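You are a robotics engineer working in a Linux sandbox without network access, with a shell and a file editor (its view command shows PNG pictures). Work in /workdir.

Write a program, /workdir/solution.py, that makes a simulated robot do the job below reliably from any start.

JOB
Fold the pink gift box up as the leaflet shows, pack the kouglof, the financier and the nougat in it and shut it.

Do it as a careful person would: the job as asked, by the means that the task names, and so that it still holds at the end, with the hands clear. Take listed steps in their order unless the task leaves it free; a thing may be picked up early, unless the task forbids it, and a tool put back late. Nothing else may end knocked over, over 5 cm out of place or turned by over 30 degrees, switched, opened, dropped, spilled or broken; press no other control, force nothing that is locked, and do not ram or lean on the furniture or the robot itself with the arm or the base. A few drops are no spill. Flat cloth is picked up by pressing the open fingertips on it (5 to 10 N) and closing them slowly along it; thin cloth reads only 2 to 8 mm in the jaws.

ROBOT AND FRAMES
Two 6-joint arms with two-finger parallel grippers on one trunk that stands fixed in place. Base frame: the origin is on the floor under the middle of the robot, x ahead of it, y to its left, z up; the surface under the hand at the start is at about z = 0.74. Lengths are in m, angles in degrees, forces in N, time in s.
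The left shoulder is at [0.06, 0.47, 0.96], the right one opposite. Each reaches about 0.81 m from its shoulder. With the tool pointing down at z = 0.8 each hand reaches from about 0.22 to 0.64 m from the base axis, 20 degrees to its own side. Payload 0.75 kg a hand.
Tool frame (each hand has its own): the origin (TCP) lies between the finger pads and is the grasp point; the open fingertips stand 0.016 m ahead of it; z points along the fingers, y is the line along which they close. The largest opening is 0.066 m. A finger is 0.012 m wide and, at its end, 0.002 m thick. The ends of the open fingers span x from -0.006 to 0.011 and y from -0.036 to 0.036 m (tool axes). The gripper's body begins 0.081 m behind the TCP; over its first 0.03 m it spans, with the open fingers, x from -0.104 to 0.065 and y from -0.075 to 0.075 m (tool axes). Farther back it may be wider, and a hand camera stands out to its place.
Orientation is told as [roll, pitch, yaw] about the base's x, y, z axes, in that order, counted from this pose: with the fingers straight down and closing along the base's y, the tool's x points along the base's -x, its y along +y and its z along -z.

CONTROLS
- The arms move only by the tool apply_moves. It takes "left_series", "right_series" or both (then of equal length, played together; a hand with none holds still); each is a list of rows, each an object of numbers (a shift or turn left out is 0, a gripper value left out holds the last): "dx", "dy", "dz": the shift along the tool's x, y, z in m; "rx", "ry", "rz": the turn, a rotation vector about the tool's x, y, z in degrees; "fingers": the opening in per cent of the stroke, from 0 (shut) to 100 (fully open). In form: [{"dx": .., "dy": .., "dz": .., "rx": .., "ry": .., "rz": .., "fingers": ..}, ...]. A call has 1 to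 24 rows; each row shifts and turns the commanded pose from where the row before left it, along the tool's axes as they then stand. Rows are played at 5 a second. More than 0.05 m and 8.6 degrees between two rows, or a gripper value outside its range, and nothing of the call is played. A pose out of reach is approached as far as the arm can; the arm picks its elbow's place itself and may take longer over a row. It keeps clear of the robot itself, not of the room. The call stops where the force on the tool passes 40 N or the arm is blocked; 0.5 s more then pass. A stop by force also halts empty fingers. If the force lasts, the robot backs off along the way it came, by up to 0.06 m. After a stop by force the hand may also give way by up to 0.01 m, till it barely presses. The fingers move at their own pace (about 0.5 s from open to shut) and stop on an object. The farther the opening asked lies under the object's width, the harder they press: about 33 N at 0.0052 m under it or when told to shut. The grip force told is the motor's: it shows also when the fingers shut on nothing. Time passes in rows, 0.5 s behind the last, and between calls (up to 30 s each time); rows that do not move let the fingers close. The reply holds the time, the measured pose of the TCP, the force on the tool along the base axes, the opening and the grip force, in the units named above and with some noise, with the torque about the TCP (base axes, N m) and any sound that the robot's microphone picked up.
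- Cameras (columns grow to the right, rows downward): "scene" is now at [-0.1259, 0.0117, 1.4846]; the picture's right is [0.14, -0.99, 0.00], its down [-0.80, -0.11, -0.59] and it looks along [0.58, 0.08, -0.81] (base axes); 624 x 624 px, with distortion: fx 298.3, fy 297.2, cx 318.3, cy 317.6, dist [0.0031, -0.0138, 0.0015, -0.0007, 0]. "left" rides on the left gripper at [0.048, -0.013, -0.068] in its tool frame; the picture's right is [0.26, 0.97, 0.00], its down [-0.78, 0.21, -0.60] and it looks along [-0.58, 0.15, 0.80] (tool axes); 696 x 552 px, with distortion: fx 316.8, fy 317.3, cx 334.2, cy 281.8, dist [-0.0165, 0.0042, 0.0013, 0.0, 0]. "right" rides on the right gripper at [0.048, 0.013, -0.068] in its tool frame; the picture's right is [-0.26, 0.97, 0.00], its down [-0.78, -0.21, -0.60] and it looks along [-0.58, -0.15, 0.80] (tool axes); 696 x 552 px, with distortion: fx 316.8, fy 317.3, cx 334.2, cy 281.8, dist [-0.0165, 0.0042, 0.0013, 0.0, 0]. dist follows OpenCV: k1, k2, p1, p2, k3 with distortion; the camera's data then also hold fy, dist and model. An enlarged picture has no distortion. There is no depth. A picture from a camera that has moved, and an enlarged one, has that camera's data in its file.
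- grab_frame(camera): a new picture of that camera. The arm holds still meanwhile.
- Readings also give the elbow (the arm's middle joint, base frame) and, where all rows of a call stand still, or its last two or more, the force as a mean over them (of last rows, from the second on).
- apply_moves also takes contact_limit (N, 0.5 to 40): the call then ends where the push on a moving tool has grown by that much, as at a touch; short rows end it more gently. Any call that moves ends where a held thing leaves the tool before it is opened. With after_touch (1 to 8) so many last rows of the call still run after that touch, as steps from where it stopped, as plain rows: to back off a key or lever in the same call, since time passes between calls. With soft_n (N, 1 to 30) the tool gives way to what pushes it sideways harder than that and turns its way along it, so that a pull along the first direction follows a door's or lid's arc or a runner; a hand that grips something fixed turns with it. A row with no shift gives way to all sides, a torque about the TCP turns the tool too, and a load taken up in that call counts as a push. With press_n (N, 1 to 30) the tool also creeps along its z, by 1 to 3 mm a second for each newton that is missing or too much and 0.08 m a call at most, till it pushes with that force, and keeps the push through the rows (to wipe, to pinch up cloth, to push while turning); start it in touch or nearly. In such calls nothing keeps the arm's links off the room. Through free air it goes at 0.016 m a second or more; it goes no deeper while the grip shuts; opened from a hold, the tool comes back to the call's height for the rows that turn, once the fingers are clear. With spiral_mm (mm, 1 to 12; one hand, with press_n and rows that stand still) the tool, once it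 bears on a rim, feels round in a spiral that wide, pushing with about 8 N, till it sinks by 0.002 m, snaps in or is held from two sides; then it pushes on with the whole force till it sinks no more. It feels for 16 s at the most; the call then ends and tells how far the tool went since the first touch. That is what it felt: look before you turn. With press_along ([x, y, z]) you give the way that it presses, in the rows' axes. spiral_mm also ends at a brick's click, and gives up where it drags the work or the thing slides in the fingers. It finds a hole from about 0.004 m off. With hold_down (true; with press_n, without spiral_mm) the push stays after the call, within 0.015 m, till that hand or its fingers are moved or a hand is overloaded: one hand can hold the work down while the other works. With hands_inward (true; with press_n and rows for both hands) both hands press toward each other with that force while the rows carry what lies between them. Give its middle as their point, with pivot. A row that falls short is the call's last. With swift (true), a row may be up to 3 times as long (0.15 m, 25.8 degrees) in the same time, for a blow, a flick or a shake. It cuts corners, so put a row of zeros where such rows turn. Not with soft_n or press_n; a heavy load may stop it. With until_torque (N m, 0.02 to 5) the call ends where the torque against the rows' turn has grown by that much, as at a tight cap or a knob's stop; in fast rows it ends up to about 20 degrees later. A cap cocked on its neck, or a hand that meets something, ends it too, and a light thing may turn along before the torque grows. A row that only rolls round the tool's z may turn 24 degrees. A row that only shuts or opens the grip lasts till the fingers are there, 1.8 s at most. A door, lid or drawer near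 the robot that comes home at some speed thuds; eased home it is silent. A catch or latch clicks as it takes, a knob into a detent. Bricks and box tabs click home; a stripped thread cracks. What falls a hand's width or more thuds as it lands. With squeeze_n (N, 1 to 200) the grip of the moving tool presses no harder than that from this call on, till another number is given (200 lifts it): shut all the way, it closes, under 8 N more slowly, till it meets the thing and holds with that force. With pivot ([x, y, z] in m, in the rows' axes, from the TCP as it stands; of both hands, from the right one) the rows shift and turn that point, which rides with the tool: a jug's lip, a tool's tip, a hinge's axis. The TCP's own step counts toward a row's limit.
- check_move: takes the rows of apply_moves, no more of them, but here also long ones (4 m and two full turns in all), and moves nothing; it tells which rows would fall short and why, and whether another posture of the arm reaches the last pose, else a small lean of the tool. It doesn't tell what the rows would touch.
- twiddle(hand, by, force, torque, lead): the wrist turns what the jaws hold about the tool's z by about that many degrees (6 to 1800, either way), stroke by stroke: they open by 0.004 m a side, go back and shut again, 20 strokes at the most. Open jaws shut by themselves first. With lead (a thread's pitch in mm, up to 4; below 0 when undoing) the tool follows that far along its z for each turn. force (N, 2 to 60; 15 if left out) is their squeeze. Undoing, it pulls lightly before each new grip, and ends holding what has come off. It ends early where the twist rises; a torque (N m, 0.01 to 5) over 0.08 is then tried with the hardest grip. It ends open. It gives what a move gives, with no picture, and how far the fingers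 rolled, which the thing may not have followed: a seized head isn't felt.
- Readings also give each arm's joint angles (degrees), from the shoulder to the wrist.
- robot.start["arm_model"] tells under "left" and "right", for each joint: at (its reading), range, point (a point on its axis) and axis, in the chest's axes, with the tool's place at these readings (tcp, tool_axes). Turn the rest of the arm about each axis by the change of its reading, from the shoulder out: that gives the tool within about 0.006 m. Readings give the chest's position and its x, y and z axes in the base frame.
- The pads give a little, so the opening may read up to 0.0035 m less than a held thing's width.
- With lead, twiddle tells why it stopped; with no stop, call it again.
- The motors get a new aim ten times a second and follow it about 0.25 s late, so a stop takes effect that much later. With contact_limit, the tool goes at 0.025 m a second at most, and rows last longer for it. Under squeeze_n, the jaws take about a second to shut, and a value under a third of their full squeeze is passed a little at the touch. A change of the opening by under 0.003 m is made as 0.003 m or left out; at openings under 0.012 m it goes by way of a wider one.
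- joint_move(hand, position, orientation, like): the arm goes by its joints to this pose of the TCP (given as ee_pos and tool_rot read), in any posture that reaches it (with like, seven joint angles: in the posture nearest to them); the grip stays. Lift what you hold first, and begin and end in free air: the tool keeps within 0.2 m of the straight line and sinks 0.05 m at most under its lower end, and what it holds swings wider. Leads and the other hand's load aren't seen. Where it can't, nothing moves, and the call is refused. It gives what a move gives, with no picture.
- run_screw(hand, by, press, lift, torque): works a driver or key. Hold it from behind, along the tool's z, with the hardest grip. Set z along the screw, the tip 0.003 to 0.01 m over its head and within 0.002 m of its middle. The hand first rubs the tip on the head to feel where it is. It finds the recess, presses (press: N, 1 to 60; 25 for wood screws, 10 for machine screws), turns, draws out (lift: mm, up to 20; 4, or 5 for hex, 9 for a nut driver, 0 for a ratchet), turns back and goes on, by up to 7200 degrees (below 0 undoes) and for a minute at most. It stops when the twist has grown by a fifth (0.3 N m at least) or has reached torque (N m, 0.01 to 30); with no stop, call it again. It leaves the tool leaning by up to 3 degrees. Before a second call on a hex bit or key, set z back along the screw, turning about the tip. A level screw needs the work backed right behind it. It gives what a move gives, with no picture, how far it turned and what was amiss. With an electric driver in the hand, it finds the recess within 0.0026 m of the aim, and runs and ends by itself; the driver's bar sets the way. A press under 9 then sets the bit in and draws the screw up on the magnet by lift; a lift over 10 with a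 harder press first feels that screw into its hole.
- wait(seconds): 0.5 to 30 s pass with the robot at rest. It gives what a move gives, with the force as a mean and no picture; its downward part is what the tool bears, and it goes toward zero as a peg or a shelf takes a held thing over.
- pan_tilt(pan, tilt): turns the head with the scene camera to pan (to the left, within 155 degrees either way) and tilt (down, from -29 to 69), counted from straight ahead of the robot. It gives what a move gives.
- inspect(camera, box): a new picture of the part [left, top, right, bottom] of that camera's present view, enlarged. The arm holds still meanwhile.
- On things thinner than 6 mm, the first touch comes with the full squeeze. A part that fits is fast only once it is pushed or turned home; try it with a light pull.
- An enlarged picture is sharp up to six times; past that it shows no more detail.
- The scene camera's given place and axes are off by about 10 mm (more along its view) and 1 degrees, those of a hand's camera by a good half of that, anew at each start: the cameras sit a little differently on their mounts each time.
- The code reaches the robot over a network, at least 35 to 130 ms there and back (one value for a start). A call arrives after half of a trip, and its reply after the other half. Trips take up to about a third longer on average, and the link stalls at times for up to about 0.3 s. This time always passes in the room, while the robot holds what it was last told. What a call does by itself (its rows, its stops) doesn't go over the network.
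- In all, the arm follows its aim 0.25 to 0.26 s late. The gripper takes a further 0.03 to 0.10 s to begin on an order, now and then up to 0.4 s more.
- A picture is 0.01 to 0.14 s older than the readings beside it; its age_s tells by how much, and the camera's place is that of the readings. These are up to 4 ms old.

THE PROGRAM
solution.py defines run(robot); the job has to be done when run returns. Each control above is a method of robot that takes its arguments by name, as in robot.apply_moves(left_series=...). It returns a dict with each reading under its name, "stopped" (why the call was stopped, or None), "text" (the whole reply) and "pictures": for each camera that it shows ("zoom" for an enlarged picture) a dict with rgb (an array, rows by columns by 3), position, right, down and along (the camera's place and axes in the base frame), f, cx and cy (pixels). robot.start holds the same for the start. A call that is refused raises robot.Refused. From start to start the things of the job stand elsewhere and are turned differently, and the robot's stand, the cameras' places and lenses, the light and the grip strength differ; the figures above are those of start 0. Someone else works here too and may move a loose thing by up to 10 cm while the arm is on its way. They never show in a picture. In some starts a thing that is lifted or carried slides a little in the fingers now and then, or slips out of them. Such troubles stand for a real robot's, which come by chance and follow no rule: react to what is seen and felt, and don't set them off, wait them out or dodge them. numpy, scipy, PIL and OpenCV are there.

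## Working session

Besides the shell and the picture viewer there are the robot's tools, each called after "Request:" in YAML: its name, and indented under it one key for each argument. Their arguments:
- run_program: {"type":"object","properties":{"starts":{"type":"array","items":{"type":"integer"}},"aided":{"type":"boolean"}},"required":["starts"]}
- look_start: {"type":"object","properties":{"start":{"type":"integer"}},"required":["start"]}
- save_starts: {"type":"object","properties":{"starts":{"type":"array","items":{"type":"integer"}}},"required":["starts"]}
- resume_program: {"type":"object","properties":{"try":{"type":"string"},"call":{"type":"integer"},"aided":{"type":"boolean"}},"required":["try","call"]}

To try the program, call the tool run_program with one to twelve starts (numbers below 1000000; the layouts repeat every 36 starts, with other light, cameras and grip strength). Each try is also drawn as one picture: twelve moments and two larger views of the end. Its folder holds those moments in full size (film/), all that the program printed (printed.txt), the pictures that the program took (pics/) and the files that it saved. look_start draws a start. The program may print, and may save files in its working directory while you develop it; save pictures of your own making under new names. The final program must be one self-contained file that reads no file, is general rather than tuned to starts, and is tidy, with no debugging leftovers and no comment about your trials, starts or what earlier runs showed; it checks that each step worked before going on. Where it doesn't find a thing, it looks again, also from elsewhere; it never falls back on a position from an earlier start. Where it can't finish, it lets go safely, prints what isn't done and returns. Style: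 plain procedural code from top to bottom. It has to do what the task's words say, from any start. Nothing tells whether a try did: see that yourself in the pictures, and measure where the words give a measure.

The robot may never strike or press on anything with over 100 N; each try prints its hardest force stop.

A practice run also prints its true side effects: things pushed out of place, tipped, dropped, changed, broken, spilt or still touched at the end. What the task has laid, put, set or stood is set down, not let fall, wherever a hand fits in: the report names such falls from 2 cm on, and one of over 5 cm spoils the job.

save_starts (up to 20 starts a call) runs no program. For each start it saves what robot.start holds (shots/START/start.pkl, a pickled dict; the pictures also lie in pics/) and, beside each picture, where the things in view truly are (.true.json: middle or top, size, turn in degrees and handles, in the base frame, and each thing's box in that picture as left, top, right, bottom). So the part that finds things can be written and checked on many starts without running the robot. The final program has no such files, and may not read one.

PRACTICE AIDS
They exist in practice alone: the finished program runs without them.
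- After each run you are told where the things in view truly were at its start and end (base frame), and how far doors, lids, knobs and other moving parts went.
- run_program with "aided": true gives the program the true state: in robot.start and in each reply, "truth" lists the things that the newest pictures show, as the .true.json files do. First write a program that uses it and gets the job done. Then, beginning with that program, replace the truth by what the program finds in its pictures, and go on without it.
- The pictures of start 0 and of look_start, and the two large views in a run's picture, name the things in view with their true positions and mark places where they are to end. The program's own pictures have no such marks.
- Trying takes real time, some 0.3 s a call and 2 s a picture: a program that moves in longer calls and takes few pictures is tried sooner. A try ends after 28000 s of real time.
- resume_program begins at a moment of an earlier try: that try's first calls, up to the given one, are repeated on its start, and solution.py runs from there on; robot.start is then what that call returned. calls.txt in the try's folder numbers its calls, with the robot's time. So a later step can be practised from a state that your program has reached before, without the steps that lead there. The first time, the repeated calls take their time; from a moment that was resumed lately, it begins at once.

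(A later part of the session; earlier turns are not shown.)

Request:
run_program:
  starts: [17,49,55,54,43,51,52,36,46]
  aided: true

```text
start 17: the program ran to its end; ended at 1494 s after 869 calls; force stops 0; side effects: none; picture: runs/105_start17/film.png
truly, at the start (base frame, m): pink gift box middle [0.264, 0.135, 0.741], turned -117.0 degrees; kouglof middle [0.421, -0.178, 0.755], turned 116.0 degrees; pink gift box inside top [0.267, 0.134, 0.743], turned -117.0 degrees; financier middle [0.349, -0.213, 0.753], turned 116.0 degrees; nougat middle [0.277, -0.248, 0.754], turned 116.0 degrees; pink gift box back wall middle [0.336, 0.098, 0.741], turned to -0.0 degrees (shut 90.0, open 0.0); gold cake dish middle [0.349, -0.213, 0.744], turned 116.0 degrees; pink gift box right back ear middle [0.276, -0.014, 0.741], turned to 0.0 degrees (shut 90.0, open 0.0); pink gift box right outer wall middle [0.201, 0.013, 0.741], turned to -0.0 degrees (shut 90.0, open 0.0); pink gift box lid middle [0.406, 0.062, 0.741], turned to -0.0 degrees (shut 90.0, open 0.0); pink gift box right wall top middle [0.186, -0.016, 0.741], turned to -0.0 degrees (shut 90.0, open 0.0); pink gift box front wall middle [0.192, 0.172, 0.741], turned to 0.0 degrees (shut 90.0, open 0.0); pink gift box right lid wing middle [0.352, -0.043, 0.741], turned to 0.0 degrees (shut 90.0, open 0.0); pink gift box left back ear middle [0.393, 0.212, 0.741], turned to 0.0 degrees (shut 90.0, open 0.0); pink gift box left outer wall middle [0.327, 0.258, 0.741], turned to -0.0 degrees (shut 90.0, open 0.0); pink gift box tuck flap middle [0.472, 0.028, 0.741], turned to -0.0 degrees (shut 90.0, open 0.0)
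truly, at the end (base frame, m): pink gift box middle [0.324, 0.106, 0.741], turned -88.0 degrees; pink gift box left wall top middle [0.32, 0.211, 0.8], turned to 89.0 degrees (shut 90.0, open 0.0); pink gift box left outer wall middle [0.319, 0.214, 0.771], turned to 89.5 degrees (shut 90.0, open 0.0); pink gift box left front ear middle [0.29, 0.209, 0.769], turned to 89.4 degrees (shut 90.0, open 0.0); pink gift box left inner wall middle [0.32, 0.207, 0.771], turned to 90.3 degrees (shut 90.0, open 0.0); pink gift box left lid wing middle [0.321, 0.198, 0.777], turned to 102.3 degrees (shut 90.0, open 0.0); pink gift box lid middle [0.324, 0.106, 0.797], turned to 91.5 degrees (shut 90.0, open 0.0); pink gift box front wall middle [0.272, 0.103, 0.77], turned to 89.2 degrees (shut 90.0, open 0.0); pink gift box tuck flap middle [0.275, 0.103, 0.769], turned to 88.1 degrees (shut 90.0, open 0.0); twine spool middle [0.315, -0.44, 0.757], turned 180.0 degrees; pink gift box back wall middle [0.375, 0.108, 0.771], turned to 91.2 degrees (shut 90.0, open 0.0); slate platter middle [0.385, 0.52, 0.743], turned -90.0 degrees; twine spool middle [0.435, -0.44, 0.757], turned 180.0 degrees; pink gift box right lid wing middle [0.329, 0.013, 0.777], turned to 102.3 degrees (shut 90.0, open 0.0); pink gift box right wall top middle [0.328, 0.0, 0.8], turned to 87.0 degrees (shut 90.0, open 0.0); pink gift box right inner wall middle [0.328, 0.004, 0.772], turned to 92.3 degrees (shut 90.0, open 0.0)
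truly, parts that move: pink gift box back wall turns from 90 (shut) to 0 (open) degrees: -0 at the start, -0 to 151.2 on the way, 91.2 at the end; pink gift box right back ear turns from 90 (shut) to 0 (open) degrees: 0 at the start, -45.6 to 148.6 on the way, 89.5 at the end; pink gift box right outer wall turns from 90 (shut) to 0 (open) degrees: -0 at the start, -0.1 to 90.7 on the way, 89.5 at the end; pink gift box lid turns from 90 (shut) to 0 (open) degrees: -0 at the start, -44.4 to 91.5 on the way, 91.5 at the end; pink gift box right wall top turns from 90 (shut) to 0 (open) degrees: -0 at the start, -0.7 to 98.5 on the way, 87 at the end; pink gift box front wall turns from 90 (shut) to 0 (open) degrees: 0 at the start, 0 to 140.3 on the way, 89.2 at the end; pink gift box right lid wing turns from 90 (shut) to 0 (open) degrees: 0 at the start, -4.6 to 172 on the way, 102.3 at the end; pink gift box left back ear turns from 90 (shut) to 0 (open) degrees: 0 at the start, -45.6 to 148.3 on the way, 89.5 at the end
#738 While packing the cakes: the cake has slipped out of the fingers.
#868 END 1491.3 real 2095

start 49: the program ran to its end; ended at 2310 s after 1347 calls; force stops 1, the hardest at 40 N; side effects: none; picture: runs/105_start49/film.png
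truly, at the start (base frame, m): pink gift box middle [0.455, 0.234, 0.741], turned -52.0 degrees; kouglof middle [0.574, -0.133, 0.755], turned 65.0 degrees; pink gift box inside top [0.459, 0.237, 0.743], turned -52.0 degrees; financier middle [0.502, -0.099, 0.753], turned 65.0 degrees; nougat middle [0.43, -0.064, 0.754], turned 65.0 degrees; pink gift box front wall middle [0.392, 0.185, 0.741], turned to 0.0 degrees (shut 90.0, open 0.0); pink gift box left front ear middle [0.315, 0.285, 0.741], turned to -0.0 degrees (shut 90.0, open 0.0); pink gift box right front ear middle [0.472, 0.085, 0.741], turned to -0.0 degrees (shut 90.0, open 0.0); pink gift box left outer wall middle [0.37, 0.342, 0.741], turned to -0.0 degrees (shut 90.0, open 0.0); pink gift box left wall top middle [0.35, 0.368, 0.741], turned to -0.0 degrees (shut 90.0, open 0.0); pink gift box left inner wall middle [0.331, 0.392, 0.741], turned to -0.0 degrees (shut 90.0, open 0.0); pink gift box right outer wall middle [0.541, 0.126, 0.741], turned to -0.0 degrees (shut 90.0, open 0.0); pink gift box back wall middle [0.519, 0.284, 0.741], turned to -0.0 degrees (shut 90.0, open 0.0); pink gift box left back ear middle [0.439, 0.383, 0.741], turned to 0.0 degrees (shut 90.0, open 0.0); pink gift box right wall top middle [0.561, 0.101, 0.741], turned to -0.0 degrees (shut 90.0, open 0.0); pink gift box right inner wall middle [0.58, 0.076, 0.741], turned to 0.0 degrees (shut 90.0, open 0.0)
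truly, at the end (base frame, m): pink gift box middle [0.347, 0.147, 0.741], turned -87.0 degrees; pink gift box left wall top middle [0.342, 0.252, 0.8], turned to 87.2 degrees (shut 90.0, open 0.0); pink gift box left outer wall middle [0.342, 0.255, 0.771], turned to 89.5 degrees (shut 90.0, open 0.0); pink gift box left front ear middle [0.313, 0.25, 0.769], turned to 89.4 degrees (shut 90.0, open 0.0); pink gift box left inner wall middle [0.342, 0.248, 0.772], turned to 92.0 degrees (shut 90.0, open 0.0); pink gift box left lid wing middle [0.344, 0.239, 0.777], turned to 102.2 degrees (shut 90.0, open 0.0); pink gift box lid middle [0.347, 0.147, 0.797], turned to 91.4 degrees (shut 90.0, open 0.0); pink gift box front wall middle [0.295, 0.144, 0.77], turned to 89.2 degrees (shut 90.0, open 0.0); pink gift box tuck flap middle [0.298, 0.144, 0.769], turned to 88.2 degrees (shut 90.0, open 0.0); pink gift box back wall middle [0.398, 0.149, 0.771], turned to 91.3 degrees (shut 90.0, open 0.0); pink gift box right lid wing middle [0.352, 0.054, 0.777], turned to 102.2 degrees (shut 90.0, open 0.0); pink gift box right wall top middle [0.352, 0.041, 0.8], turned to 86.3 degrees (shut 90.0, open 0.0); pink gift box right inner wall middle [0.351, 0.045, 0.772], turned to 93.0 degrees (shut 90.0, open 0.0); pink gift box right front ear middle [0.322, 0.04, 0.769], turned to 89.4 degrees (shut 90.0, open 0.0); pink gift box right outer wall middle [0.352, 0.038, 0.771], turned to 89.5 degrees (shut 90.0, open 0.0); twine spool middle [0.465, -0.29, 0.757], turned 180.0 degrees
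truly, parts that move: pink gift box front wall turns from 90 (shut) to 0 (open) degrees: 0 at the start, 0 to 144.8 on the way, 89.2 at the end; pink gift box left front ear turns from 90 (shut) to 0 (open) degrees: -0 at the start, -19.2 to 143.1 on the way, 89.4 at the end; pink gift box right front ear turns from 90 (shut) to 0 (open) degrees: -0 at the start, -19.2 to 156.4 on the way, 89.4 at the end; pink gift box left outer wall turns from 90 (shut) to 0 (open) degrees: -0 at the start, -0.1 to 90.4 on the way, 89.5 at the end; pink gift box left wall top turns from 90 (shut) to 0 (open) degrees: -0 at the start, -0.3 to 97.8 on the way, 87.2 at the end; pink gift box left inner wall turns from 90 (shut) to 0 (open) degrees: -0 at the start, -0 to 107 on the way, 92 at the end; pink gift box right outer wall turns from 90 (shut) to 0 (open) degrees: -0 at the start, -0.1 to 91.4 on the way, 89.5 at the end; pink gift box back wall turns from 90 (shut) to 0 (open) degrees: -0 at the start, -0 to 146.8 on the way, 91.3 at the end
#1037 While locking the left wall: a move was stopped: stopped in row 5 (left hand): the force on the tool passed its limit at 40 N (the readings are from after the stop); the commanded pose is now the measured one.
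#1347 END 2307.3 real 3079

start 55: the program ran to its end; ended at 1789 s after 973 calls; force stops 2, the hardest at 52 N; side effects: none; picture: runs/105_start55/film.png
truly, at the start (base frame, m): pink gift box middle [0.295, 0.251, 0.741], turned -100.0 degrees; kouglof middle [0.461, -0.163, 0.755], turned 53.0 degrees; pink gift box inside top [0.299, 0.25, 0.743], turned -100.0 degrees; financier middle [0.398, -0.114, 0.753], turned 53.0 degrees; nougat middle [0.334, -0.066, 0.754], turned 53.0 degrees; pink gift box back wall middle [0.374, 0.236, 0.741], turned to -0.0 degrees (shut 90.0, open 0.0); pink gift box lid middle [0.452, 0.222, 0.741], turned to -0.0 degrees (shut 90.0, open 0.0); pink gift box right back ear middle [0.35, 0.111, 0.741], turned to 0.0 degrees (shut 90.0, open 0.0); pink gift box right lid wing middle [0.431, 0.106, 0.741], turned to 0.0 degrees (shut 90.0, open 0.0); pink gift box tuck flap middle [0.526, 0.208, 0.741], turned to -0.0 degrees (shut 90.0, open 0.0); pink gift box left back ear middle [0.396, 0.362, 0.741], turned to 0.0 degrees (shut 90.0, open 0.0); pink gift box left lid wing middle [0.473, 0.338, 0.741], turned to 0.0 degrees (shut 90.0, open 0.0); pink gift box right outer wall middle [0.27, 0.115, 0.741], turned to -0.0 degrees (shut 90.0, open 0.0); pink gift box front wall middle [0.216, 0.265, 0.741], turned to 0.0 degrees (shut 90.0, open 0.0); pink gift box right wall top middle [0.264, 0.084, 0.741], turned to -0.0 degrees (shut 90.0, open 0.0); pink gift box left outer wall middle [0.32, 0.386, 0.741], turned to -0.0 degrees (shut 90.0, open 0.0)
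truly, at the end (base frame, m): pink gift box middle [0.294, 0.138, 0.741], turned -83.0 degrees; kouglof middle [0.309, 0.147, 0.754], turned 152.0 degrees; pink gift box inside top [0.298, 0.139, 0.743], turned -83.0 degrees; financier middle [0.293, 0.202, 0.752], turned -171.0 degrees; nougat middle [0.311, 0.088, 0.753], turned -95.0 degrees; pink gift box left lid wing middle [0.313, 0.234, 0.85], turned to 102.3 degrees (shut 90.0, open 0.0); pink gift box left wall top middle [0.281, 0.243, 0.8], turned to 89.3 degrees (shut 90.0, open 0.0); twine spool middle [0.315, -0.29, 0.757], turned 180.0 degrees; pink gift box left outer wall middle [0.281, 0.246, 0.771], turned to 89.5 degrees (shut 90.0, open 0.0); pink gift box left inner wall middle [0.281, 0.239, 0.771], turned to 90.0 degrees (shut 90.0, open 0.0); pink gift box tuck flap middle [0.328, 0.142, 0.917], turned to 46.8 degrees (shut 90.0, open 0.0); twine spool middle [0.435, -0.29, 0.757], turned 180.0 degrees; pink gift box lid middle [0.345, 0.145, 0.849], turned to -1.6 degrees (shut 90.0, open 0.0); slate platter middle [0.385, 0.67, 0.743], turned -90.0 degrees; pink gift box back wall middle [0.345, 0.145, 0.771], turned to 90.6 degrees (shut 90.0, open 0.0); pink gift box front wall middle [0.243, 0.132, 0.77], turned to 90.3 degrees (shut 90.0, open 0.0)
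truly, parts that move: pink gift box back wall turns from 90 (shut) to 0 (open) degrees: -0 at the start, -0 to 153.9 on the way, 90.6 at the end; pink gift box lid turns from 90 (shut) to 0 (open) degrees: -0 at the start, -48.7 to 49.3 on the way, -1.6 at the end; pink gift box right back ear turns from 90 (shut) to 0 (open) degrees: 0 at the start, -55.2 to 141 on the way, 89.5 at the end; pink gift box right lid wing turns from 90 (shut) to 0 (open) degrees: 0 at the start, -6 to 106.4 on the way, 45.9 at the end; pink gift box tuck flap turns from 90 (shut) to 0 (open) degrees: -0 at the start, -4.3 to 88.4 on the way, 46.8 at the end; pink gift box left back ear turns from 90 (shut) to 0 (open) degrees: 0 at the start, -55.2 to 148.3 on the way, 89.4 at the end; pink gift box left lid wing turns from 90 (shut) to 0 (open) degrees: 0 at the start, -0.3 to 172 on the way, 102.3 at the end; pink gift box right outer wall turns from 90 (shut) to 0 (open) degrees: -0 at the start, -0.1 to 90.5 on the way, 89.6 at the end
#74 While lifting the lid: the right arm does not reach [342. 161. 741.].
#397 While folding the right back ear: the right arm does not reach [438. 140. 751.].
#417 While folding the right back ear: the right arm does not reach [436. 141. 752.].
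#641 While locking the left wall: a move was stopped: stopped in row 11 (left hand): the force on the tool passed its limit at 52 N (the readings are from after the stop) (hand on the robot's body); the commanded pose is now the measured one.
#676 While locking the left wall: a move was stopped: stopped in row 2 (left hand): the force on the tool passed its limit at 41 N (the readings are from after the stop); the commanded pose is now the measured one.
#957 While tucking the flap in: the box is not in sight.
#969 NOT DONE stage 16 the box is not in sight

start 54: the program ran to its end; ended at 1705 s after 958 calls; force stops 4, the hardest at 41 N; side effects: none; picture: runs/105_start54/film.png
truly, at the start (base frame, m): pink gift box middle [0.353, 0.27, 0.741], turned -114.0 degrees; kouglof middle [0.333, -0.068, 0.755], turned -97.0 degrees; pink gift box inside top [0.357, 0.269, 0.743], turned -114.0 degrees; financier middle [0.412, -0.077, 0.753], turned -97.0 degrees; nougat middle [0.492, -0.086, 0.754], turned -97.0 degrees; pink gift box left outer wall middle [0.41, 0.396, 0.741], turned to -0.0 degrees (shut 90.0, open 0.0); pink gift box left wall top middle [0.423, 0.425, 0.741], turned to -0.0 degrees (shut 90.0, open 0.0); pink gift box left back ear middle [0.478, 0.354, 0.741], turned to 0.0 degrees (shut 90.0, open 0.0); pink gift box left inner wall middle [0.436, 0.454, 0.741], turned to -0.0 degrees (shut 90.0, open 0.0); pink gift box left front ear middle [0.333, 0.419, 0.741], turned to -0.0 degrees (shut 90.0, open 0.0); pink gift box back wall middle [0.427, 0.237, 0.741], turned to -0.0 degrees (shut 90.0, open 0.0); pink gift box left lid wing middle [0.547, 0.313, 0.741], turned to 0.0 degrees (shut 90.0, open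 0.0); pink gift box front wall middle [0.28, 0.303, 0.741], turned to 0.0 degrees (shut 90.0, open 0.0); gold cake dish middle [0.412, -0.077, 0.744], turned -97.0 degrees; pink gift box lid middle [0.499, 0.205, 0.741], turned to -0.0 degrees (shut 90.0, open 0.0); pink gift box right inner wall middle [0.271, 0.086, 0.741], turned to 0.0 degrees (shut 90.0, open 0.0)
truly, at the end (base frame, m): pink gift box middle [0.321, 0.132, 0.741], turned -86.0 degrees; pink gift box left wall top middle [0.315, 0.237, 0.8], turned to 89.9 degrees (shut 90.0, open 0.0); pink gift box left outer wall middle [0.315, 0.24, 0.771], turned to 89.5 degrees (shut 90.0, open 0.0); pink gift box left front ear middle [0.285, 0.235, 0.769], turned to 89.4 degrees (shut 90.0, open 0.0); pink gift box left inner wall middle [0.315, 0.233, 0.771], turned to 89.4 degrees (shut 90.0, open 0.0); pink gift box left lid wing middle [0.316, 0.224, 0.777], turned to 102.2 degrees (shut 90.0, open 0.0); pink gift box lid middle [0.322, 0.132, 0.797], turned to 91.3 degrees (shut 90.0, open 0.0); pink gift box front wall middle [0.269, 0.129, 0.77], turned to 89.1 degrees (shut 90.0, open 0.0); pink gift box tuck flap middle [0.272, 0.129, 0.769], turned to 88.2 degrees (shut 90.0, open 0.0); pink gift box back wall middle [0.372, 0.135, 0.771], turned to 91.3 degrees (shut 90.0, open 0.0); twine spool middle [0.415, -0.29, 0.757], turned -180.0 degrees; pink gift box right lid wing middle [0.328, 0.04, 0.777], turned to 102.2 degrees (shut 90.0, open 0.0); pink gift box right wall top middle [0.328, 0.027, 0.8], turned to 87.5 degrees (shut 90.0, open 0.0); pink gift box right inner wall middle [0.328, 0.031, 0.772], turned to 91.7 degrees (shut 90.0, open 0.0); pink gift box right front ear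 middle [0.298, 0.025, 0.769], turned to 89.4 degrees (shut 90.0, open 0.0); pink gift box right outer wall middle [0.328, 0.024, 0.771], turned to 89.5 degrees (shut 90.0, open 0.0)
truly, parts that move: pink gift box left outer wall turns from 90 (shut) to 0 (open) degrees: -0 at the start, -0.1 to 90.5 on the way, 89.5 at the end; pink gift box left wall top turns from 90 (shut) to 0 (open) degrees: -0 at the start, -0.3 to 97.9 on the way, 89.9 at the end; pink gift box left back ear turns from 90 (shut) to 0 (open) degrees: 0 at the start, -59.5 to 139.4 on the way, 89.5 at the end; pink gift box left inner wall turns from 90 (shut) to 0 (open) degrees: -0 at the start, -0 to 109.3 on the way, 89.4 at the end; pink gift box left front ear turns from 90 (shut) to 0 (open) degrees: -0 at the start, -22.2 to 145.4 on the way, 89.4 at the end; pink gift box back wall turns from 90 (shut) to 0 (open) degrees: -0 at the start, -0 to 155.1 on the way, 91.3 at the end; pink gift box left lid wing turns from 90 (shut) to 0 (open) degrees: 0 at the start, 0 to 172 on the way, 102.2 at the end; pink gift box front wall turns from 90 (shut) to 0 (open) degrees: 0 at the start, 0 to 146 on the way, 89.1 at the end
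#267 While tipping the right inner wall up: a move was stopped: stopped in row 5 (left hand): the force on the tool passed its limit at 41 N (the readings are from after the stop); the commanded pose is now the measured one.
#300 While tipping the right inner wall up: a move was stopped: stopped in row 10 (right hand): the force on the tool passed its limit at 40 N (the readings are from after the stop); the commanded pose is now the measured one.
#414 While tipping the front wall up: a move was stopped: stopped in row 1 (left hand): the force on the tool passed its limit at 40 N (the readings are from after the stop); the commanded pose is now the measured one.
#469 While folding the front wall: a move was stopped: stopped in row 6 (left hand): the force on the tool passed its limit at 40 N (the readings are from after the stop); the commanded pose is now the measured one.
#958 END 1702.1 real 2393

start 43: the program ran to its end; ended at 1729 s after 1049 calls; force stops 0; side effects: none; picture: runs/105_start43/film.png
truly, at the start (base frame, m): pink gift box middle [0.244, 0.147, 0.741], turned -112.0 degrees; kouglof middle [0.437, -0.186, 0.755], turned 107.0 degrees; pink gift box inside top [0.248, 0.145, 0.743], turned -112.0 degrees; financier middle [0.36, -0.209, 0.753], turned 107.0 degrees; nougat middle [0.283, -0.232, 0.754], turned 107.0 degrees; pink gift box back wall middle [0.319, 0.117, 0.741], turned to -0.0 degrees (shut 90.0, open 0.0); pink gift box lid middle [0.392, 0.087, 0.741], turned to -0.0 degrees (shut 90.0, open 0.0); gold cake dish middle [0.36, -0.209, 0.744], turned 107.0 degrees; pink gift box right lid wing middle [0.348, -0.023, 0.741], turned to 0.0 degrees (shut 90.0, open 0.0); pink gift box right back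 ear middle [0.27, -0.001, 0.741], turned to 0.0 degrees (shut 90.0, open 0.0); pink gift box tuck flap middle [0.462, 0.059, 0.741], turned to -0.0 degrees (shut 90.0, open 0.0); pink gift box left lid wing middle [0.437, 0.197, 0.741], turned to 0.0 degrees (shut 90.0, open 0.0); pink gift box left back ear middle [0.365, 0.235, 0.741], turned to 0.0 degrees (shut 90.0, open 0.0); twine spool middle [0.435, -0.44, 0.757], turned -180.0 degrees; pink gift box right outer wall middle [0.193, 0.019, 0.741], turned to -0.0 degrees (shut 90.0, open 0.0); pink gift box left outer wall middle [0.296, 0.274, 0.741], turned to -0.0 degrees (shut 90.0, open 0.0)
truly, at the end (base frame, m): pink gift box middle [0.333, 0.106, 0.741], turned -87.0 degrees; pink gift box left wall top middle [0.327, 0.211, 0.8], turned to 90.0 degrees (shut 90.0, open 0.0); pink gift box left outer wall middle [0.326, 0.215, 0.771], turned to 89.5 degrees (shut 90.0, open 0.0); pink gift box left front ear middle [0.297, 0.21, 0.769], turned to 89.4 degrees (shut 90.0, open 0.0); pink gift box left inner wall middle [0.327, 0.207, 0.771], turned to 89.2 degrees (shut 90.0, open 0.0); pink gift box left lid wing middle [0.328, 0.199, 0.777], turned to 102.3 degrees (shut 90.0, open 0.0); pink gift box lid middle [0.333, 0.106, 0.797], turned to 91.4 degrees (shut 90.0, open 0.0); pink gift box front wall middle [0.281, 0.103, 0.77], turned to 89.2 degrees (shut 90.0, open 0.0); pink gift box tuck flap middle [0.284, 0.103, 0.769], turned to 88.1 degrees (shut 90.0, open 0.0); twine spool middle [0.315, -0.44, 0.757], turned -180.0 degrees; pink gift box back wall middle [0.383, 0.109, 0.771], turned to 91.2 degrees (shut 90.0, open 0.0); slate platter middle [0.385, 0.52, 0.743], turned -90.0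 degrees; twine spool middle [0.435, -0.44, 0.757], turned -180.0 degrees; pink gift box right lid wing middle [0.339, 0.014, 0.777], turned to 102.3 degrees (shut 90.0, open 0.0); pink gift box right wall top middle [0.339, 0.001, 0.799], turned to 94.7 degrees (shut 90.0, open 0.0); pink gift box right inner wall middle [0.338, 0.005, 0.771], turned to 84.6 degrees (shut 90.0, open 0.0)
truly, parts that move: pink gift box back wall turns from 90 (shut) to 0 (open) degrees: -0 at the start, -0 to 152.4 on the way, 91.2 at the end; pink gift box lid turns from 90 (shut) to 0 (open) degrees: -0 at the start, -45.2 to 91.4 on the way, 91.4 at the end; pink gift box right lid wing turns from 90 (shut) to 0 (open) degrees: 0 at the start, -3.7 to 172 on the way, 102.3 at the end; pink gift box right back ear turns from 90 (shut) to 0 (open) degrees: 0 at the start, -50.3 to 141.9 on the way, 89.5 at the end; pink gift box tuck flap turns from 90 (shut) to 0 (open) degrees: -0 at the start, -0 to 116 on the way, 88.1 at the end; pink gift box left lid wing turns from 90 (shut) to 0 (open) degrees: 0 at the start, 0 to 172 on the way, 102.3 at the end; pink gift box left back ear turns from 90 (shut) to 0 (open) degrees: 0 at the start, -50.3 to 146 on the way, 89.5 at the end; pink gift box right outer wall turns from 90 (shut) to 0 (open) degrees: -0 at the start, -0.1 to 90.5 on the way, 89.6 at the end
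#1048 END 1726.7 real 2417

start 51: the program ran to its end; ended at 1400 s after 818 calls; force stops 0; side effects: none; picture: runs/105_start51/film.png
truly, at the start (base frame, m): pink gift box middle [0.313, 0.247, 0.741], turned -62.0 degrees; kouglof middle [0.359, -0.097, 0.755], turned -84.0 degrees; pink gift box inside top [0.316, 0.249, 0.743], turned -62.0 degrees; financier middle [0.439, -0.088, 0.753], turned -84.0 degrees; nougat middle [0.518, -0.079, 0.754], turned -84.0 degrees; pink gift box back wall middle [0.384, 0.285, 0.741], turned to -0.0 degrees (shut 90.0, open 0.0); pink gift box right outer wall middle [0.377, 0.126, 0.741], turned to -0.0 degrees (shut 90.0, open 0.0); pink gift box right back ear middle [0.442, 0.171, 0.741], turned to 0.0 degrees (shut 90.0, open 0.0); pink gift box right front ear middle [0.302, 0.098, 0.741], turned to -0.0 degrees (shut 90.0, open 0.0); pink gift box front wall middle [0.242, 0.21, 0.741], turned to 0.0 degrees (shut 90.0, open 0.0); gold cake dish middle [0.439, -0.088, 0.744], turned -84.0 degrees; pink gift box right wall top middle [0.392, 0.097, 0.741], turned to -0.0 degrees (shut 90.0, open 0.0); pink gift box right inner wall middle [0.406, 0.069, 0.741], turned to 0.0 degrees (shut 90.0, open 0.0); pink gift box lid middle [0.454, 0.322, 0.741], turned to -0.0 degrees (shut 90.0, open 0.0); pink gift box right lid wing middle [0.509, 0.217, 0.741], turned to 0.0 degrees (shut 90.0, open 0.0); pink gift box left back ear middle [0.323, 0.397, 0.741], turned to 0.0 degrees (shut 90.0, open 0.0)
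truly, at the end (base frame, m): pink gift box middle [0.332, 0.119, 0.741], turned -86.0 degrees; pink gift box left wall top middle [0.324, 0.224, 0.8], turned to 88.4 degrees (shut 90.0, open 0.0); pink gift box left outer wall middle [0.324, 0.227, 0.771], turned to 89.5 degrees (shut 90.0, open 0.0); pink gift box left front ear middle [0.295, 0.221, 0.769], turned to 89.4 degrees (shut 90.0, open 0.0); pink gift box left inner wall middle [0.324, 0.22, 0.772], turned to 90.9 degrees (shut 90.0, open 0.0); pink gift box left lid wing middle [0.326, 0.211, 0.777], turned to 102.3 degrees (shut 90.0, open 0.0); pink gift box lid middle [0.332, 0.119, 0.797], turned to 91.3 degrees (shut 90.0, open 0.0); pink gift box front wall middle [0.28, 0.115, 0.77], turned to 89.1 degrees (shut 90.0, open 0.0); pink gift box tuck flap middle [0.283, 0.115, 0.769], turned to 88.2 degrees (shut 90.0, open 0.0); pink gift box back wall middle [0.383, 0.123, 0.771], turned to 91.3 degrees (shut 90.0, open 0.0); twine spool middle [0.365, -0.34, 0.757], turned 180.0 degrees; pink gift box right lid wing middle [0.34, 0.027, 0.777], turned to 102.3 degrees (shut 90.0, open 0.0); twine spool middle [0.485, -0.34, 0.757], turned 180.0 degrees; pink gift box right wall top middle [0.34, 0.014, 0.8], turned to 87.2 degrees (shut 90.0, open 0.0); pink gift box right inner wall middle [0.34, 0.018, 0.772], turned to 92.1 degrees (shut 90.0, open 0.0); pink gift box right front ear middle [0.31, 0.012, 0.769], turned to 89.4 degrees (shut 90.0, open 0.0)
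truly, parts that move: pink gift box back wall turns from 90 (shut) to 0 (open) degrees: -0 at the start, -0 to 147.2 on the way, 91.3 at the end; pink gift box right outer wall turns from 90 (shut) to 0 (open) degrees: -0 at the start, -0.1 to 90.5 on the way, 89.5 at the end; pink gift box right back ear turns from 90 (shut) to 0 (open) degrees: 0 at the start, -28.8 to 139.2 on the way, 89.5 at the end; pink gift box right front ear turns from 90 (shut) to 0 (open) degrees: -0 at the start, -24.2 to 156.3 on the way, 89.4 at the end; pink gift box front wall turns from 90 (shut) to 0 (open) degrees: 0 at the start, 0 to 146.7 on the way, 89.1 at the end; pink gift box right wall top turns from 90 (shut) to 0 (open) degrees: -0 at the start, -0.5 to 87.5 on the way, 87.2 at the end; pink gift box right inner wall turns from 90 (shut) to 0 (open) degrees: 0 at the start, 0 to 109.6 on the way, 92.1 at the end; pink gift box lid turns from 90 (shut) to 0 (open) degrees: -0 at the start, -36.7 to 91.4 on the way, 91.3 at the end
#818 END 1397.8 real 2000

start 52: the program ran to its end; ended at 1419 s after 839 calls; force stops 0; side effects: none; picture: runs/105_start52/film.png
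truly, at the start (base frame, m): pink gift box middle [0.381, 0.31, 0.741], turned -92.0 degrees; kouglof middle [0.471, -0.126, 0.755], turned 70.0 degrees; pink gift box inside top [0.385, 0.31, 0.743], turned -92.0 degrees; financier middle [0.396, -0.099, 0.753], turned 70.0 degrees; nougat middle [0.321, -0.072, 0.754], turned 70.0 degrees; gold cake dish middle [0.396, -0.099, 0.744], turned 70.0 degrees; pink gift box right inner wall middle [0.375, 0.109, 0.741], turned to 0.0 degrees (shut 90.0, open 0.0); pink gift box left outer wall middle [0.385, 0.448, 0.741], turned to -0.0 degrees (shut 90.0, open 0.0); pink gift box left back ear middle [0.463, 0.436, 0.741], turned to 0.0 degrees (shut 90.0, open 0.0); pink gift box right wall top middle [0.376, 0.141, 0.741], turned to -0.0 degrees (shut 90.0, open 0.0); pink gift box left wall top middle [0.385, 0.48, 0.741], turned to -0.0 degrees (shut 90.0, open 0.0); pink gift box back wall middle [0.461, 0.308, 0.741], turned to -0.0 degrees (shut 90.0, open 0.0); twine spool middle [0.415, -0.29, 0.757], turned -180.0 degrees; pink gift box left front ear middle [0.305, 0.44, 0.741], turned to -0.0 degrees (shut 90.0, open 0.0); pink gift box left inner wall middle [0.386, 0.512, 0.741], turned to -0.0 degrees (shut 90.0, open 0.0); pink gift box front wall middle [0.301, 0.313, 0.741], turned to 0.0 degrees (shut 90.0, open 0.0)
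truly, at the end (base frame, m): pink gift box middle [0.329, 0.134, 0.741], turned -88.0 degrees; pink gift box left wall top middle [0.325, 0.24, 0.8], turned to 88.7 degrees (shut 90.0, open 0.0); pink gift box left outer wall middle [0.325, 0.243, 0.771], turned to 89.5 degrees (shut 90.0, open 0.0); pink gift box left front ear middle [0.295, 0.238, 0.769], turned to 89.4 degrees (shut 90.0, open 0.0); pink gift box left inner wall middle [0.325, 0.236, 0.771], turned to 90.6 degrees (shut 90.0, open 0.0); pink gift box left lid wing middle [0.326, 0.227, 0.777], turned to 102.3 degrees (shut 90.0, open 0.0); pink gift box lid middle [0.329, 0.134, 0.797], turned to 91.4 degrees (shut 90.0, open 0.0); pink gift box front wall middle [0.277, 0.132, 0.77], turned to 89.1 degrees (shut 90.0, open 0.0); pink gift box tuck flap middle [0.28, 0.132, 0.769], turned to 88.2 degrees (shut 90.0, open 0.0); pink gift box back wall middle [0.38, 0.136, 0.771], turned to 91.3 degrees (shut 90.0, open 0.0); twine spool middle [0.415, -0.29, 0.757], turned -180.0 degrees; pink gift box right lid wing middle [0.333, 0.042, 0.777], turned to 102.3 degrees (shut 90.0, open 0.0); pink gift box right wall top middle [0.333, 0.029, 0.8], turned to 89.2 degrees (shut 90.0, open 0.0); pink gift box right inner wall middle [0.333, 0.033, 0.771], turned to 90.1 degrees (shut 90.0, open 0.0); pink gift box right front ear middle [0.304, 0.028, 0.769], turned to 89.4 degrees (shut 90.0, open 0.0); pink gift box right outer wall middle [0.333, 0.026, 0.771], turned to 89.5 degrees (shut 90.0, open 0.0)
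truly, parts that move: pink gift box right inner wall turns from 90 (shut) to 0 (open) degrees: 0 at the start, 0 to 109.2 on the way, 90.1 at the end; pink gift box left outer wall turns from 90 (shut) to 0 (open) degrees: -0 at the start, -0.1 to 90.4 on the way, 89.5 at the end; pink gift box left back ear turns from 90 (shut) to 0 (open) degrees: 0 at the start, -54.4 to 149.9 on the way, 89.5 at the end; pink gift box right wall top turns from 90 (shut) to 0 (open) degrees: -0 at the start, -0.6 to 98 on the way, 89.2 at the end; pink gift box left wall top turns from 90 (shut) to 0 (open) degrees: -0 at the start, -0.3 to 94.8 on the way, 88.7 at the end; pink gift box back wall turns from 90 (shut) to 0 (open) degrees: -0 at the start, -0 to 153.7 on the way, 91.3 at the end; pink gift box left front ear turns from 90 (shut) to 0 (open) degrees: -0 at the start, -23.3 to 147.2 on the way, 89.4 at the end; pink gift box left inner wall turns from 90 (shut) to 0 (open) degrees: -0 at the start, -0 to 100.5 on the way, 90.6 at the end
#839 END 1416.9 real 2036

start 36: the program ran to its end; ended at 1155 s after 622 calls; force stops 0; side effects: none; picture: runs/105_start36/film.png
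truly, at the start (base frame, m): pink gift box middle [0.347, 0.216, 0.741], turned -121.0 degrees; kouglof middle [0.437, -0.078, 0.755], turned 116.0 degrees; pink gift box inside top [0.35, 0.214, 0.743], turned -121.0 degrees; financier middle [0.365, -0.113, 0.753], turned 116.0 degrees; nougat middle [0.293, -0.147, 0.754], turned 116.0 degrees; gold cake dish middle [0.365, -0.113, 0.744], turned 116.0 degrees; pink gift box right lid wing middle [0.422, 0.032, 0.741], turned to 0.0 degrees (shut 90.0, open 0.0); pink gift box right back ear middle [0.349, 0.066, 0.741], turned to 0.0 degrees (shut 90.0, open 0.0); pink gift box left outer wall middle [0.418, 0.333, 0.741], turned to -0.0 degrees (shut 90.0, open 0.0); pink gift box left back ear middle [0.48, 0.284, 0.741], turned to 0.0 degrees (shut 90.0, open 0.0); pink gift box left wall top middle [0.435, 0.361, 0.741], turned to -0.0 degrees (shut 90.0, open 0.0); pink gift box right inner wall middle [0.243, 0.043, 0.741], turned to 0.0 degrees (shut 90.0, open 0.0); pink gift box right wall top middle [0.259, 0.07, 0.741], turned to -0.0 degrees (shut 90.0, open 0.0); pink gift box left inner wall middle [0.451, 0.388, 0.741], turned to -0.0 degrees (shut 90.0, open 0.0); pink gift box back wall middle [0.416, 0.174, 0.741], turned to -0.0 degrees (shut 90.0, open 0.0); pink gift box left front ear middle [0.345, 0.366, 0.741], turned to -0.0 degrees (shut 90.0, open 0.0)
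truly, at the end (base frame, m): pink gift box middle [0.327, 0.185, 0.752], turned -79.0 degrees; kouglof middle [0.437, -0.078, 0.755], turned 116.0 degrees; pink gift box inside top [0.331, 0.186, 0.752], turned -79.0 degrees; financier middle [0.365, -0.113, 0.753], turned 116.0 degrees; nougat middle [0.293, -0.147, 0.754], turned 116.0 degrees; pink gift box left inner wall middle [0.292, 0.382, 0.762], turned to 20.1 degrees (shut 90.0, open 0.0); pink gift box left front ear middle [0.254, 0.301, 0.789], turned to -1.0 degrees (shut 90.0, open 0.0); pink gift box left wall top middle [0.296, 0.352, 0.752], turned to 0.4 degrees (shut 90.0, open 0.0); pink gift box left outer wall middle [0.302, 0.32, 0.752], turned to 0.3 degrees (shut 90.0, open 0.0); twine spool middle [0.365, -0.29, 0.757], turned 180.0 degrees; pink gift box left back ear middle [0.38, 0.325, 0.745], turned to -1.4 degrees (shut 90.0, open 0.0); pink gift box front wall middle [0.278, 0.176, 0.79], turned to 80.5 degrees (shut 90.0, open 0.0); pink gift box left lid wing middle [0.461, 0.33, 0.746], turned to 0.0 degrees (shut 90.0, open 0.0); twine spool middle [0.485, -0.29, 0.757], turned 180.0 degrees; pink gift box back wall middle [0.405, 0.2, 0.746], turned to 17.6 degrees (shut 90.0, open 0.0); slate platter middle [0.435, 0.67, 0.743], turned -90.0 degrees
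truly, parts that move: pink gift box right lid wing turns from 90 (shut) to 0 (open) degrees: 0 at the start, -1.4 to 0.1 on the way, 0 at the end; pink gift box right back ear turns from 90 (shut) to 0 (open) degrees: 0 at the start, -27.9 to 0 on the way, -3.4 at the end; pink gift box left outer wall turns from 90 (shut) to 0 (open) degrees: -0 at the start, -0.4 to 1.1 on the way, 0.3 at the end; pink gift box left back ear turns from 90 (shut) to 0 (open) degrees: 0 at the start, -27.9 to 0.1 on the way, -1.4 at the end; pink gift box left wall top turns from 90 (shut) to 0 (open) degrees: -0 at the start, -0 to 0.5 on the way, 0.4 at the end; pink gift box right inner wall turns from 90 (shut) to 0 (open) degrees: 0 at the start, 0 to 58.6 on the way, 32.6 at the end; pink gift box right wall top turns from 90 (shut) to 0 (open) degrees: -0 at the start, -0 to 13.7 on the way, 1.3 at the end; pink gift box left inner wall turns from 90 (shut) to 0 (open) degrees: -0 at the start, -0 to 42.1 on the way, 20.1 at the end
#499 While locking the right wall: the right arm does not reach [450.  42. 834.].
#521 While locking the right wall: the right arm does not reach [458.  44. 828.].
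#542 While locking the right wall: the right arm does not reach [455.  45. 829.].
#562 While locking the right wall: the right arm does not reach [453.  47. 829.].
#595 While locking the right wall: the right arm does not reach [464.  91. 830.].
#615 While locking the right wall: the right arm does not reach [457.  91. 832.].
#622 NOT DONE stage 7 locking the right wall did not work

start 46: the program ran to its end; ended at 1467 s after 858 calls; force stops 2, the hardest at 40 N; side effects: none; picture: runs/105_start46/film.png
truly, at the start (base frame, m): pink gift box middle [0.218, 0.032, 0.741], turned -80.0 degrees; kouglof middle [0.492, -0.294, 0.755], turned 64.0 degrees; pink gift box inside top [0.221, 0.033, 0.743], turned -80.0 degrees; financier middle [0.42, -0.259, 0.753], turned 64.0 degrees; nougat middle [0.348, -0.224, 0.754], turned 64.0 degrees; pink gift box back wall middle [0.297, 0.046, 0.741], turned to -0.0 degrees (shut 90.0, open 0.0); pink gift box right back ear middle [0.318, -0.08, 0.741], turned to 0.0 degrees (shut 90.0, open 0.0); pink gift box lid middle [0.375, 0.06, 0.741], turned to -0.0 degrees (shut 90.0, open 0.0); pink gift box right outer wall middle [0.242, -0.104, 0.741], turned to -0.0 degrees (shut 90.0, open 0.0); pink gift box right lid wing middle [0.395, -0.057, 0.741], turned to 0.0 degrees (shut 90.0, open 0.0); pink gift box right wall top middle [0.247, -0.135, 0.741], turned to -0.0 degrees (shut 90.0, open 0.0); pink gift box right inner wall middle [0.253, -0.166, 0.741], turned to -0.0 degrees (shut 90.0, open 0.0); pink gift box left back ear middle [0.273, 0.171, 0.741], turned to 0.0 degrees (shut 90.0, open 0.0); pink gift box tuck flap middle [0.449, 0.073, 0.741], turned to -0.0 degrees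 (shut 90.0, open 0.0); twine spool middle [0.435, -0.44, 0.757], turned 180.0 degrees; pink gift box left lid wing middle [0.354, 0.176, 0.741], turned to 0.0 degrees (shut 90.0, open 0.0)
truly, at the end (base frame, m): pink gift box middle [0.33, 0.108, 0.741], turned -87.0 degrees; pink gift box left wall top middle [0.323, 0.213, 0.8], turned to 90.4 degrees (shut 90.0, open 0.0); pink gift box left outer wall middle [0.323, 0.216, 0.771], turned to 89.5 degrees (shut 90.0, open 0.0); pink gift box left front ear middle [0.294, 0.211, 0.769], turned to 89.4 degrees (shut 90.0, open 0.0); pink gift box left inner wall middle [0.324, 0.209, 0.771], turned to 88.9 degrees (shut 90.0, open 0.0); pink gift box left lid wing middle [0.325, 0.2, 0.777], turned to 102.3 degrees (shut 90.0, open 0.0); pink gift box lid middle [0.33, 0.108, 0.797], turned to 91.5 degrees (shut 90.0, open 0.0); pink gift box front wall middle [0.278, 0.105, 0.77], turned to 89.2 degrees (shut 90.0, open 0.0); pink gift box tuck flap middle [0.281, 0.105, 0.769], turned to 88.1 degrees (shut 90.0, open 0.0); twine spool middle [0.315, -0.44, 0.757], turned 180.0 degrees; pink gift box back wall middle [0.38, 0.111, 0.771], turned to 91.2 degrees (shut 90.0, open 0.0); slate platter middle [0.385, 0.52, 0.743], turned -90.0 degrees; twine spool middle [0.435, -0.44, 0.757], turned 180.0 degrees; pink gift box right lid wing middle [0.336, 0.016, 0.777], turned to 102.3 degrees (shut 90.0, open 0.0); pink gift box right wall top middle [0.336, 0.003, 0.8], turned to 90.3 degrees (shut 90.0, open 0.0); pink gift box right inner wall middle [0.335, 0.007, 0.771], turned to 89.0 degrees (shut 90.0, open 0.0)
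truly, parts that move: pink gift box back wall turns from 90 (shut) to 0 (open) degrees: -0 at the start, -0 to 151.9 on the way, 91.2 at the end; pink gift box right back ear turns from 90 (shut) to 0 (open) degrees: 0 at the start, -48.1 to 140.9 on the way, 89.5 at the end; pink gift box lid turns from 90 (shut) to 0 (open) degrees: -0 at the start, -44.7 to 91.5 on the way, 91.5 at the end; pink gift box right outer wall turns from 90 (shut) to 0 (open) degrees: -0 at the start, -0.1 to 90.5 on the way, 89.5 at the end; pink gift box right lid wing turns from 90 (shut) to 0 (open) degrees: 0 at the start, -4 to 172 on the way, 102.3 at the end; pink gift box right wall top turns from 90 (shut) to 0 (open) degrees: -0 at the start, -0.5 to 97.4 on the way, 90.3 at the end; pink gift box right inner wall turns from 90 (shut) to 0 (open) degrees: -0 at the start, -0 to 108.8 on the way, 89 at the end; pink gift box left back ear turns from 90 (shut) to 0 (open) degrees: 0 at the start, -48.1 to 148.8 on the way, 89.5 at the end
#157 While lifting the lid: a move was stopped: stopped in row 1 (right hand): the force on the tool passed its limit at 40 N (the readings are from after the stop); the commanded pose is now the measured one.
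#230 While tipping the right inner wall up: a move was stopped: stopped in row 13 (right hand): the force on the tool passed its limit at 40 N (the readings are from after the stop) (hand on the other arm); the commanded pose is now the measured one.
#858 END 1463.9 real 2116
```

```bash
cd /workdir/src; python3 sum.py 105 | cut -c1-900; cat t.sh
```

```text
start17 slide*4 carry*5 square_back.r*1 pack.kouglof*2 | 499:ri 40!15; 672:STOP(left); 738:While packing the cakes: the cake has slipped out of the fingers.; 826:STOP(left); 868:0.68
start36 slide*4 carry*3 square_back.r*6 withdraw*7 | 173:STOP(left); 233:rbe -17!-2; 244:front 58!0,back 12!38,rfe 48!0; 247:front 58!0,back 12!38,rfe 48!0; 252:front 58!0,back 11!38,rfe 47!0; 416:0.61front 128!82; 419:0.60front 127!82,back 8!23; 424:0.56front 126!82,back 7!23; 456:rbe 84!-1; 487:back -1!15; 488:back -1!15; 491:back -1!15; 499:While locking the right wall: the right arm does not reach [450. 42. 834.].; 506:back -3!15; 507:back -3!15; 510:back -2!15; 521:While locking the right wall: the right arm does not reach [458. 44. 828.].; 528:back -3!16; 529:b
start43 slide*6 tip.flap*4 tip.r.inner*2 carry*5 square_back.r*1 | 1003:STOP(left); 1048:0.67
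start46 slide*4 withdraw*2 carry*5 square_back.r*1 | 157:STOP; 157:While lifting the lid: a move was stopped: stopped in row 1 (right hand): the force ; 230:STOP; 230:While tipping the right inner wall up: a move was stopped: stopped in row 13 (right ; 242:flap -28!17; 243:flap -28!17; 246:flap -29!17; 282:flap -38!17; 306:flap -38!17; 338:flap -36!17; 814:STOP(left); 839:0.65; 858:0.63
start49 slide*3 carry*7 fold_ear.r.back*2 square_back.r*1 crease_top.r*6 roll_over.r*6 square_back.l*5 crease_top.l*3 roll_over.l*2 | 504:STOP(left); 519:rfe 62!90; 531:rfe 62!90; 542:rfe 62!90; 552:rfe 62!90; 559:rfe 62!90; 574:rfe 62!90; 580:STOP(left); 581:STOP(left); 585:rfe 62!90; 596:rfe 62!90; 603:rfe 62!90; 614:rfe 62!90; 624:rfe 62!90; 629:rfe 61!90; 645:rfe 62!93,rt 25!46,ri 65!43; 654:rfe 61!87; 666:rfe 61!87; 676:rfe 61!87; 687:rfe 61!87; 698:rfe 61!87; 704:rfe 60!87; 717:rfe 61!92; 727:rfe 60!87; 738:rfe 60!87; 751:rfe 60!87; 761:rfe 59!87; 771:rfe 59!87; 783:rfe 59!87; 789:rfe 59!87; 805:rfe 59!93,rt 19!47,ri 68!41; 812:STOP(left); 
start51 slide*2 carry*5 square_back.r*1 | 439:rt 35!1,ri 10!40; 572:lt 35!57,li 43!24; 772:STOP(left); 818:0.66
start52 slide*3 tip.flap*2 carry*5 square_back.r*1 | 614:STOP(left); 795:STOP(left); 797:STOP(left); 839:0.65
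start54 slide*5 tip.flap*2 withdraw*4 tip.front*2 fold_front*2 carry*5 square_back.r*1 | 267:STOP; 267:While tipping the right inner wall up: a move was stopped: stopped in row 5 (left ha; 300:STOP; 300:While tipping the right inner wall up: a move was stopped: stopped in row 10 (right ; 414:STOP; 414:While tipping the front wall up: a move was stopped: stopped in row 1 (left hand): t; 469:STOP; 469:While folding the front wall: a move was stopped: stopped in row 6 (left hand): the ; 916:STOP(left); 958:0.69
start55 slide*3 withdraw*7 carry*6 fold_ear.r.back*3 square_back.r*1 crease_top.l*3 roll_over.l*2 | 74:While lifting the lid: the right arm does not reach [342. 161. 741.].; 397:While folding the right back ear: the right arm does not reach [438. 140. 751.].; 417:While folding the right back ear: the right arm does not reach [436. 141. 752.].; 641:STOP; 641:While locking the left wall: a move was stopped: stopped in row 11 (left hand): the ; 676:STOP; 676:While locking the left wall: a move was stopped: stopped in row 2 (left hand): the f; 790:rw 96!60; 914:STOP(left); 915:STOP(left); 916:STOP(left); 957:While tu
#!/bin/bash
# t.sh RUN from to [width]
grep -v MARK /workdir/runs/$1/trace.txt | awk -v a=$2 -v b=$3 '$1>=a && $1<=b' | sed 's/  */ /g; s/stopped in row \([0-9]*\).*limit at/row \1/; s/(the readings.*//; s/; the commanded.*//' | cut -c1-${4:-150}
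```

View /workdir/runs/105_start36/film.png

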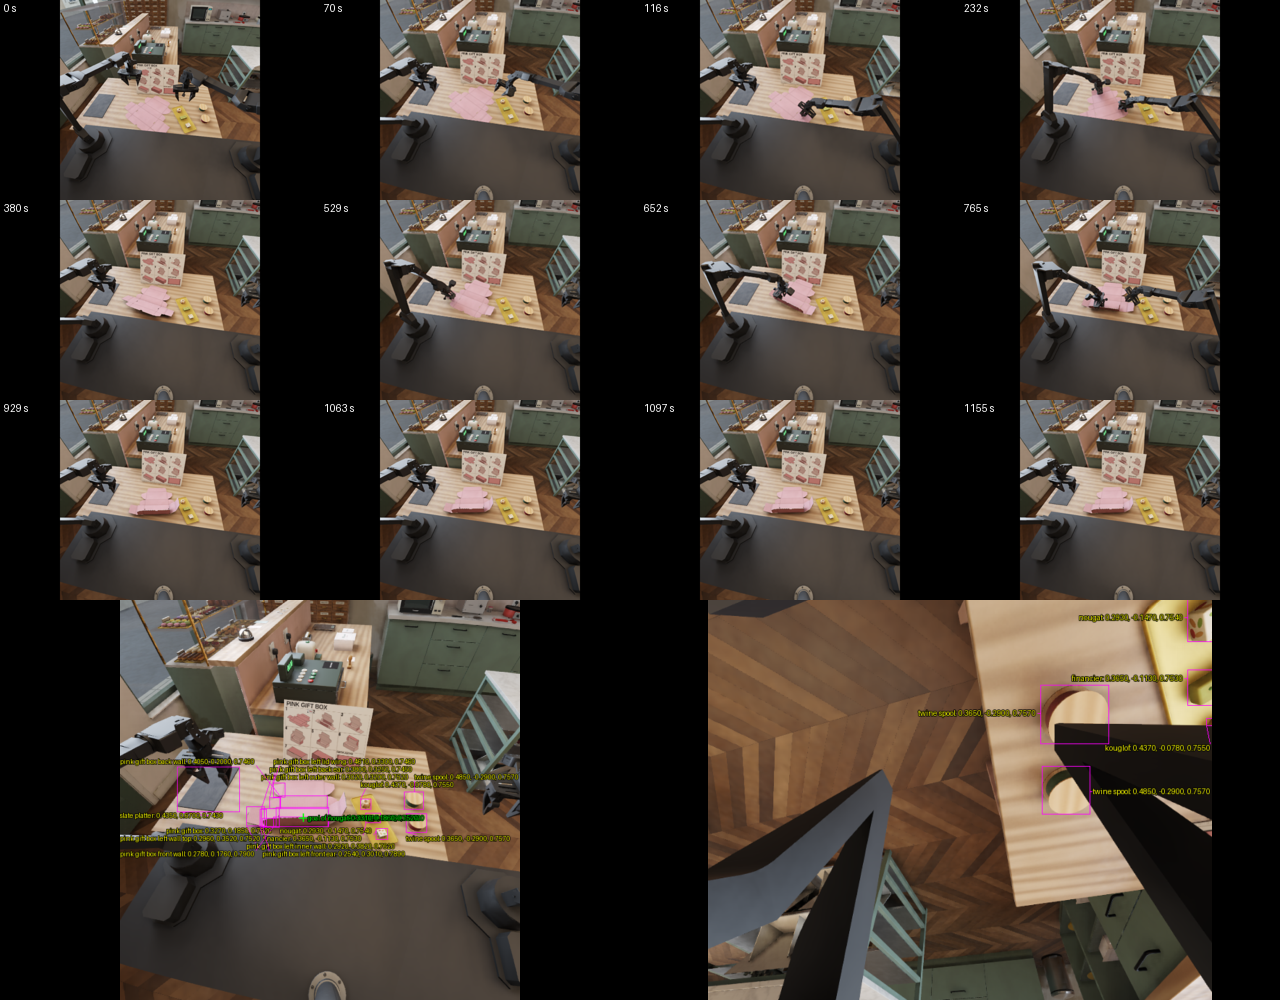

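```bash
cd /workdir/src; ./t.sh 105_start36 130 262 190
```

```text
 139 pressed r[86 -22 1 e 1 -3 0 F 5 -6 25 g0]
 140 tip_up left flap
 153 peak (307 214 -60) flap 13 l[-22 226 9 e -2 0 2 F 4 9 15 g64] r[85 -21 1 e 1 -3 0 F 5 -6 26 g0]
 163 peak (305 213 -60) flap 42 l[-25 226 22 e -5 8 3 F 0 11 28 g49] r[84 -21 0 e 0 -3 -0 F 5 -5 27 g0]
 166 look (305 213 -59) flap 21 | q 0.95 
 166 lift_lid
 173 STOP stopped in row 3 (left hand): the held thing left the tool
 177 peak (305 214 -59) back 91 lid 29 flap -9 l[-1 1 148 e -1 -7 -2 F -1 2 4 g2] r[85 -20 1 e -0 -2 1 F 4 -4 17 g0]
 180 look (306 214 -60) back 40 lid 18 flap -3 | q 0.94 flap 4!-3
 180 overfold_back
 188 peak (303 214 -59) back 147 lid -36 lbe -28 rbe -28 l[-2 32 18 e -2 -1 2 F -2 9 18 g46] r[84 -21 1 e -1 -2 0 F 3 -4 18 g0]
 197 look (303 214 -59) back 84 lid -14 lbe -13 | q 0.97 
 197 == 3 raise_front()
 197 slide [ 380. 200. -107.]
 198 plan r (0.3,(85,-20),-20,30,-90) | plat -8 box -2
 208 pressed r[87 -23 -0 e 2 -3 -3 F -1 3 19 g0]
 214 pressed l[-29 -4 6 e 1 1 1 F 1 2 20 g0] r[87 -23 -0 e 2 -3 -3 F -1 2 18 g0]
 229 look (346 220 -97) back 29 lbe -3 rbe -3 | q 0.97 rbe -17!-3
 233 look (351 220 -99) back 22 | q 0.94 rbe -17!-2
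 244 look (343 222 -103 tilt 28) back 38 | q 0.71 front 58!0 back 12!38 rfe 48!0
 244 slide [ 380. 200. -107.]
 247 look (343 222 -103 tilt 28) | q 0.71 front 58!0 back 12!38 rfe 48!0
 252 look (343 222 -103 tilt 28) | q 0.72 front 58!0 back 11!38 rfe 47!0 rw -12!-1
```

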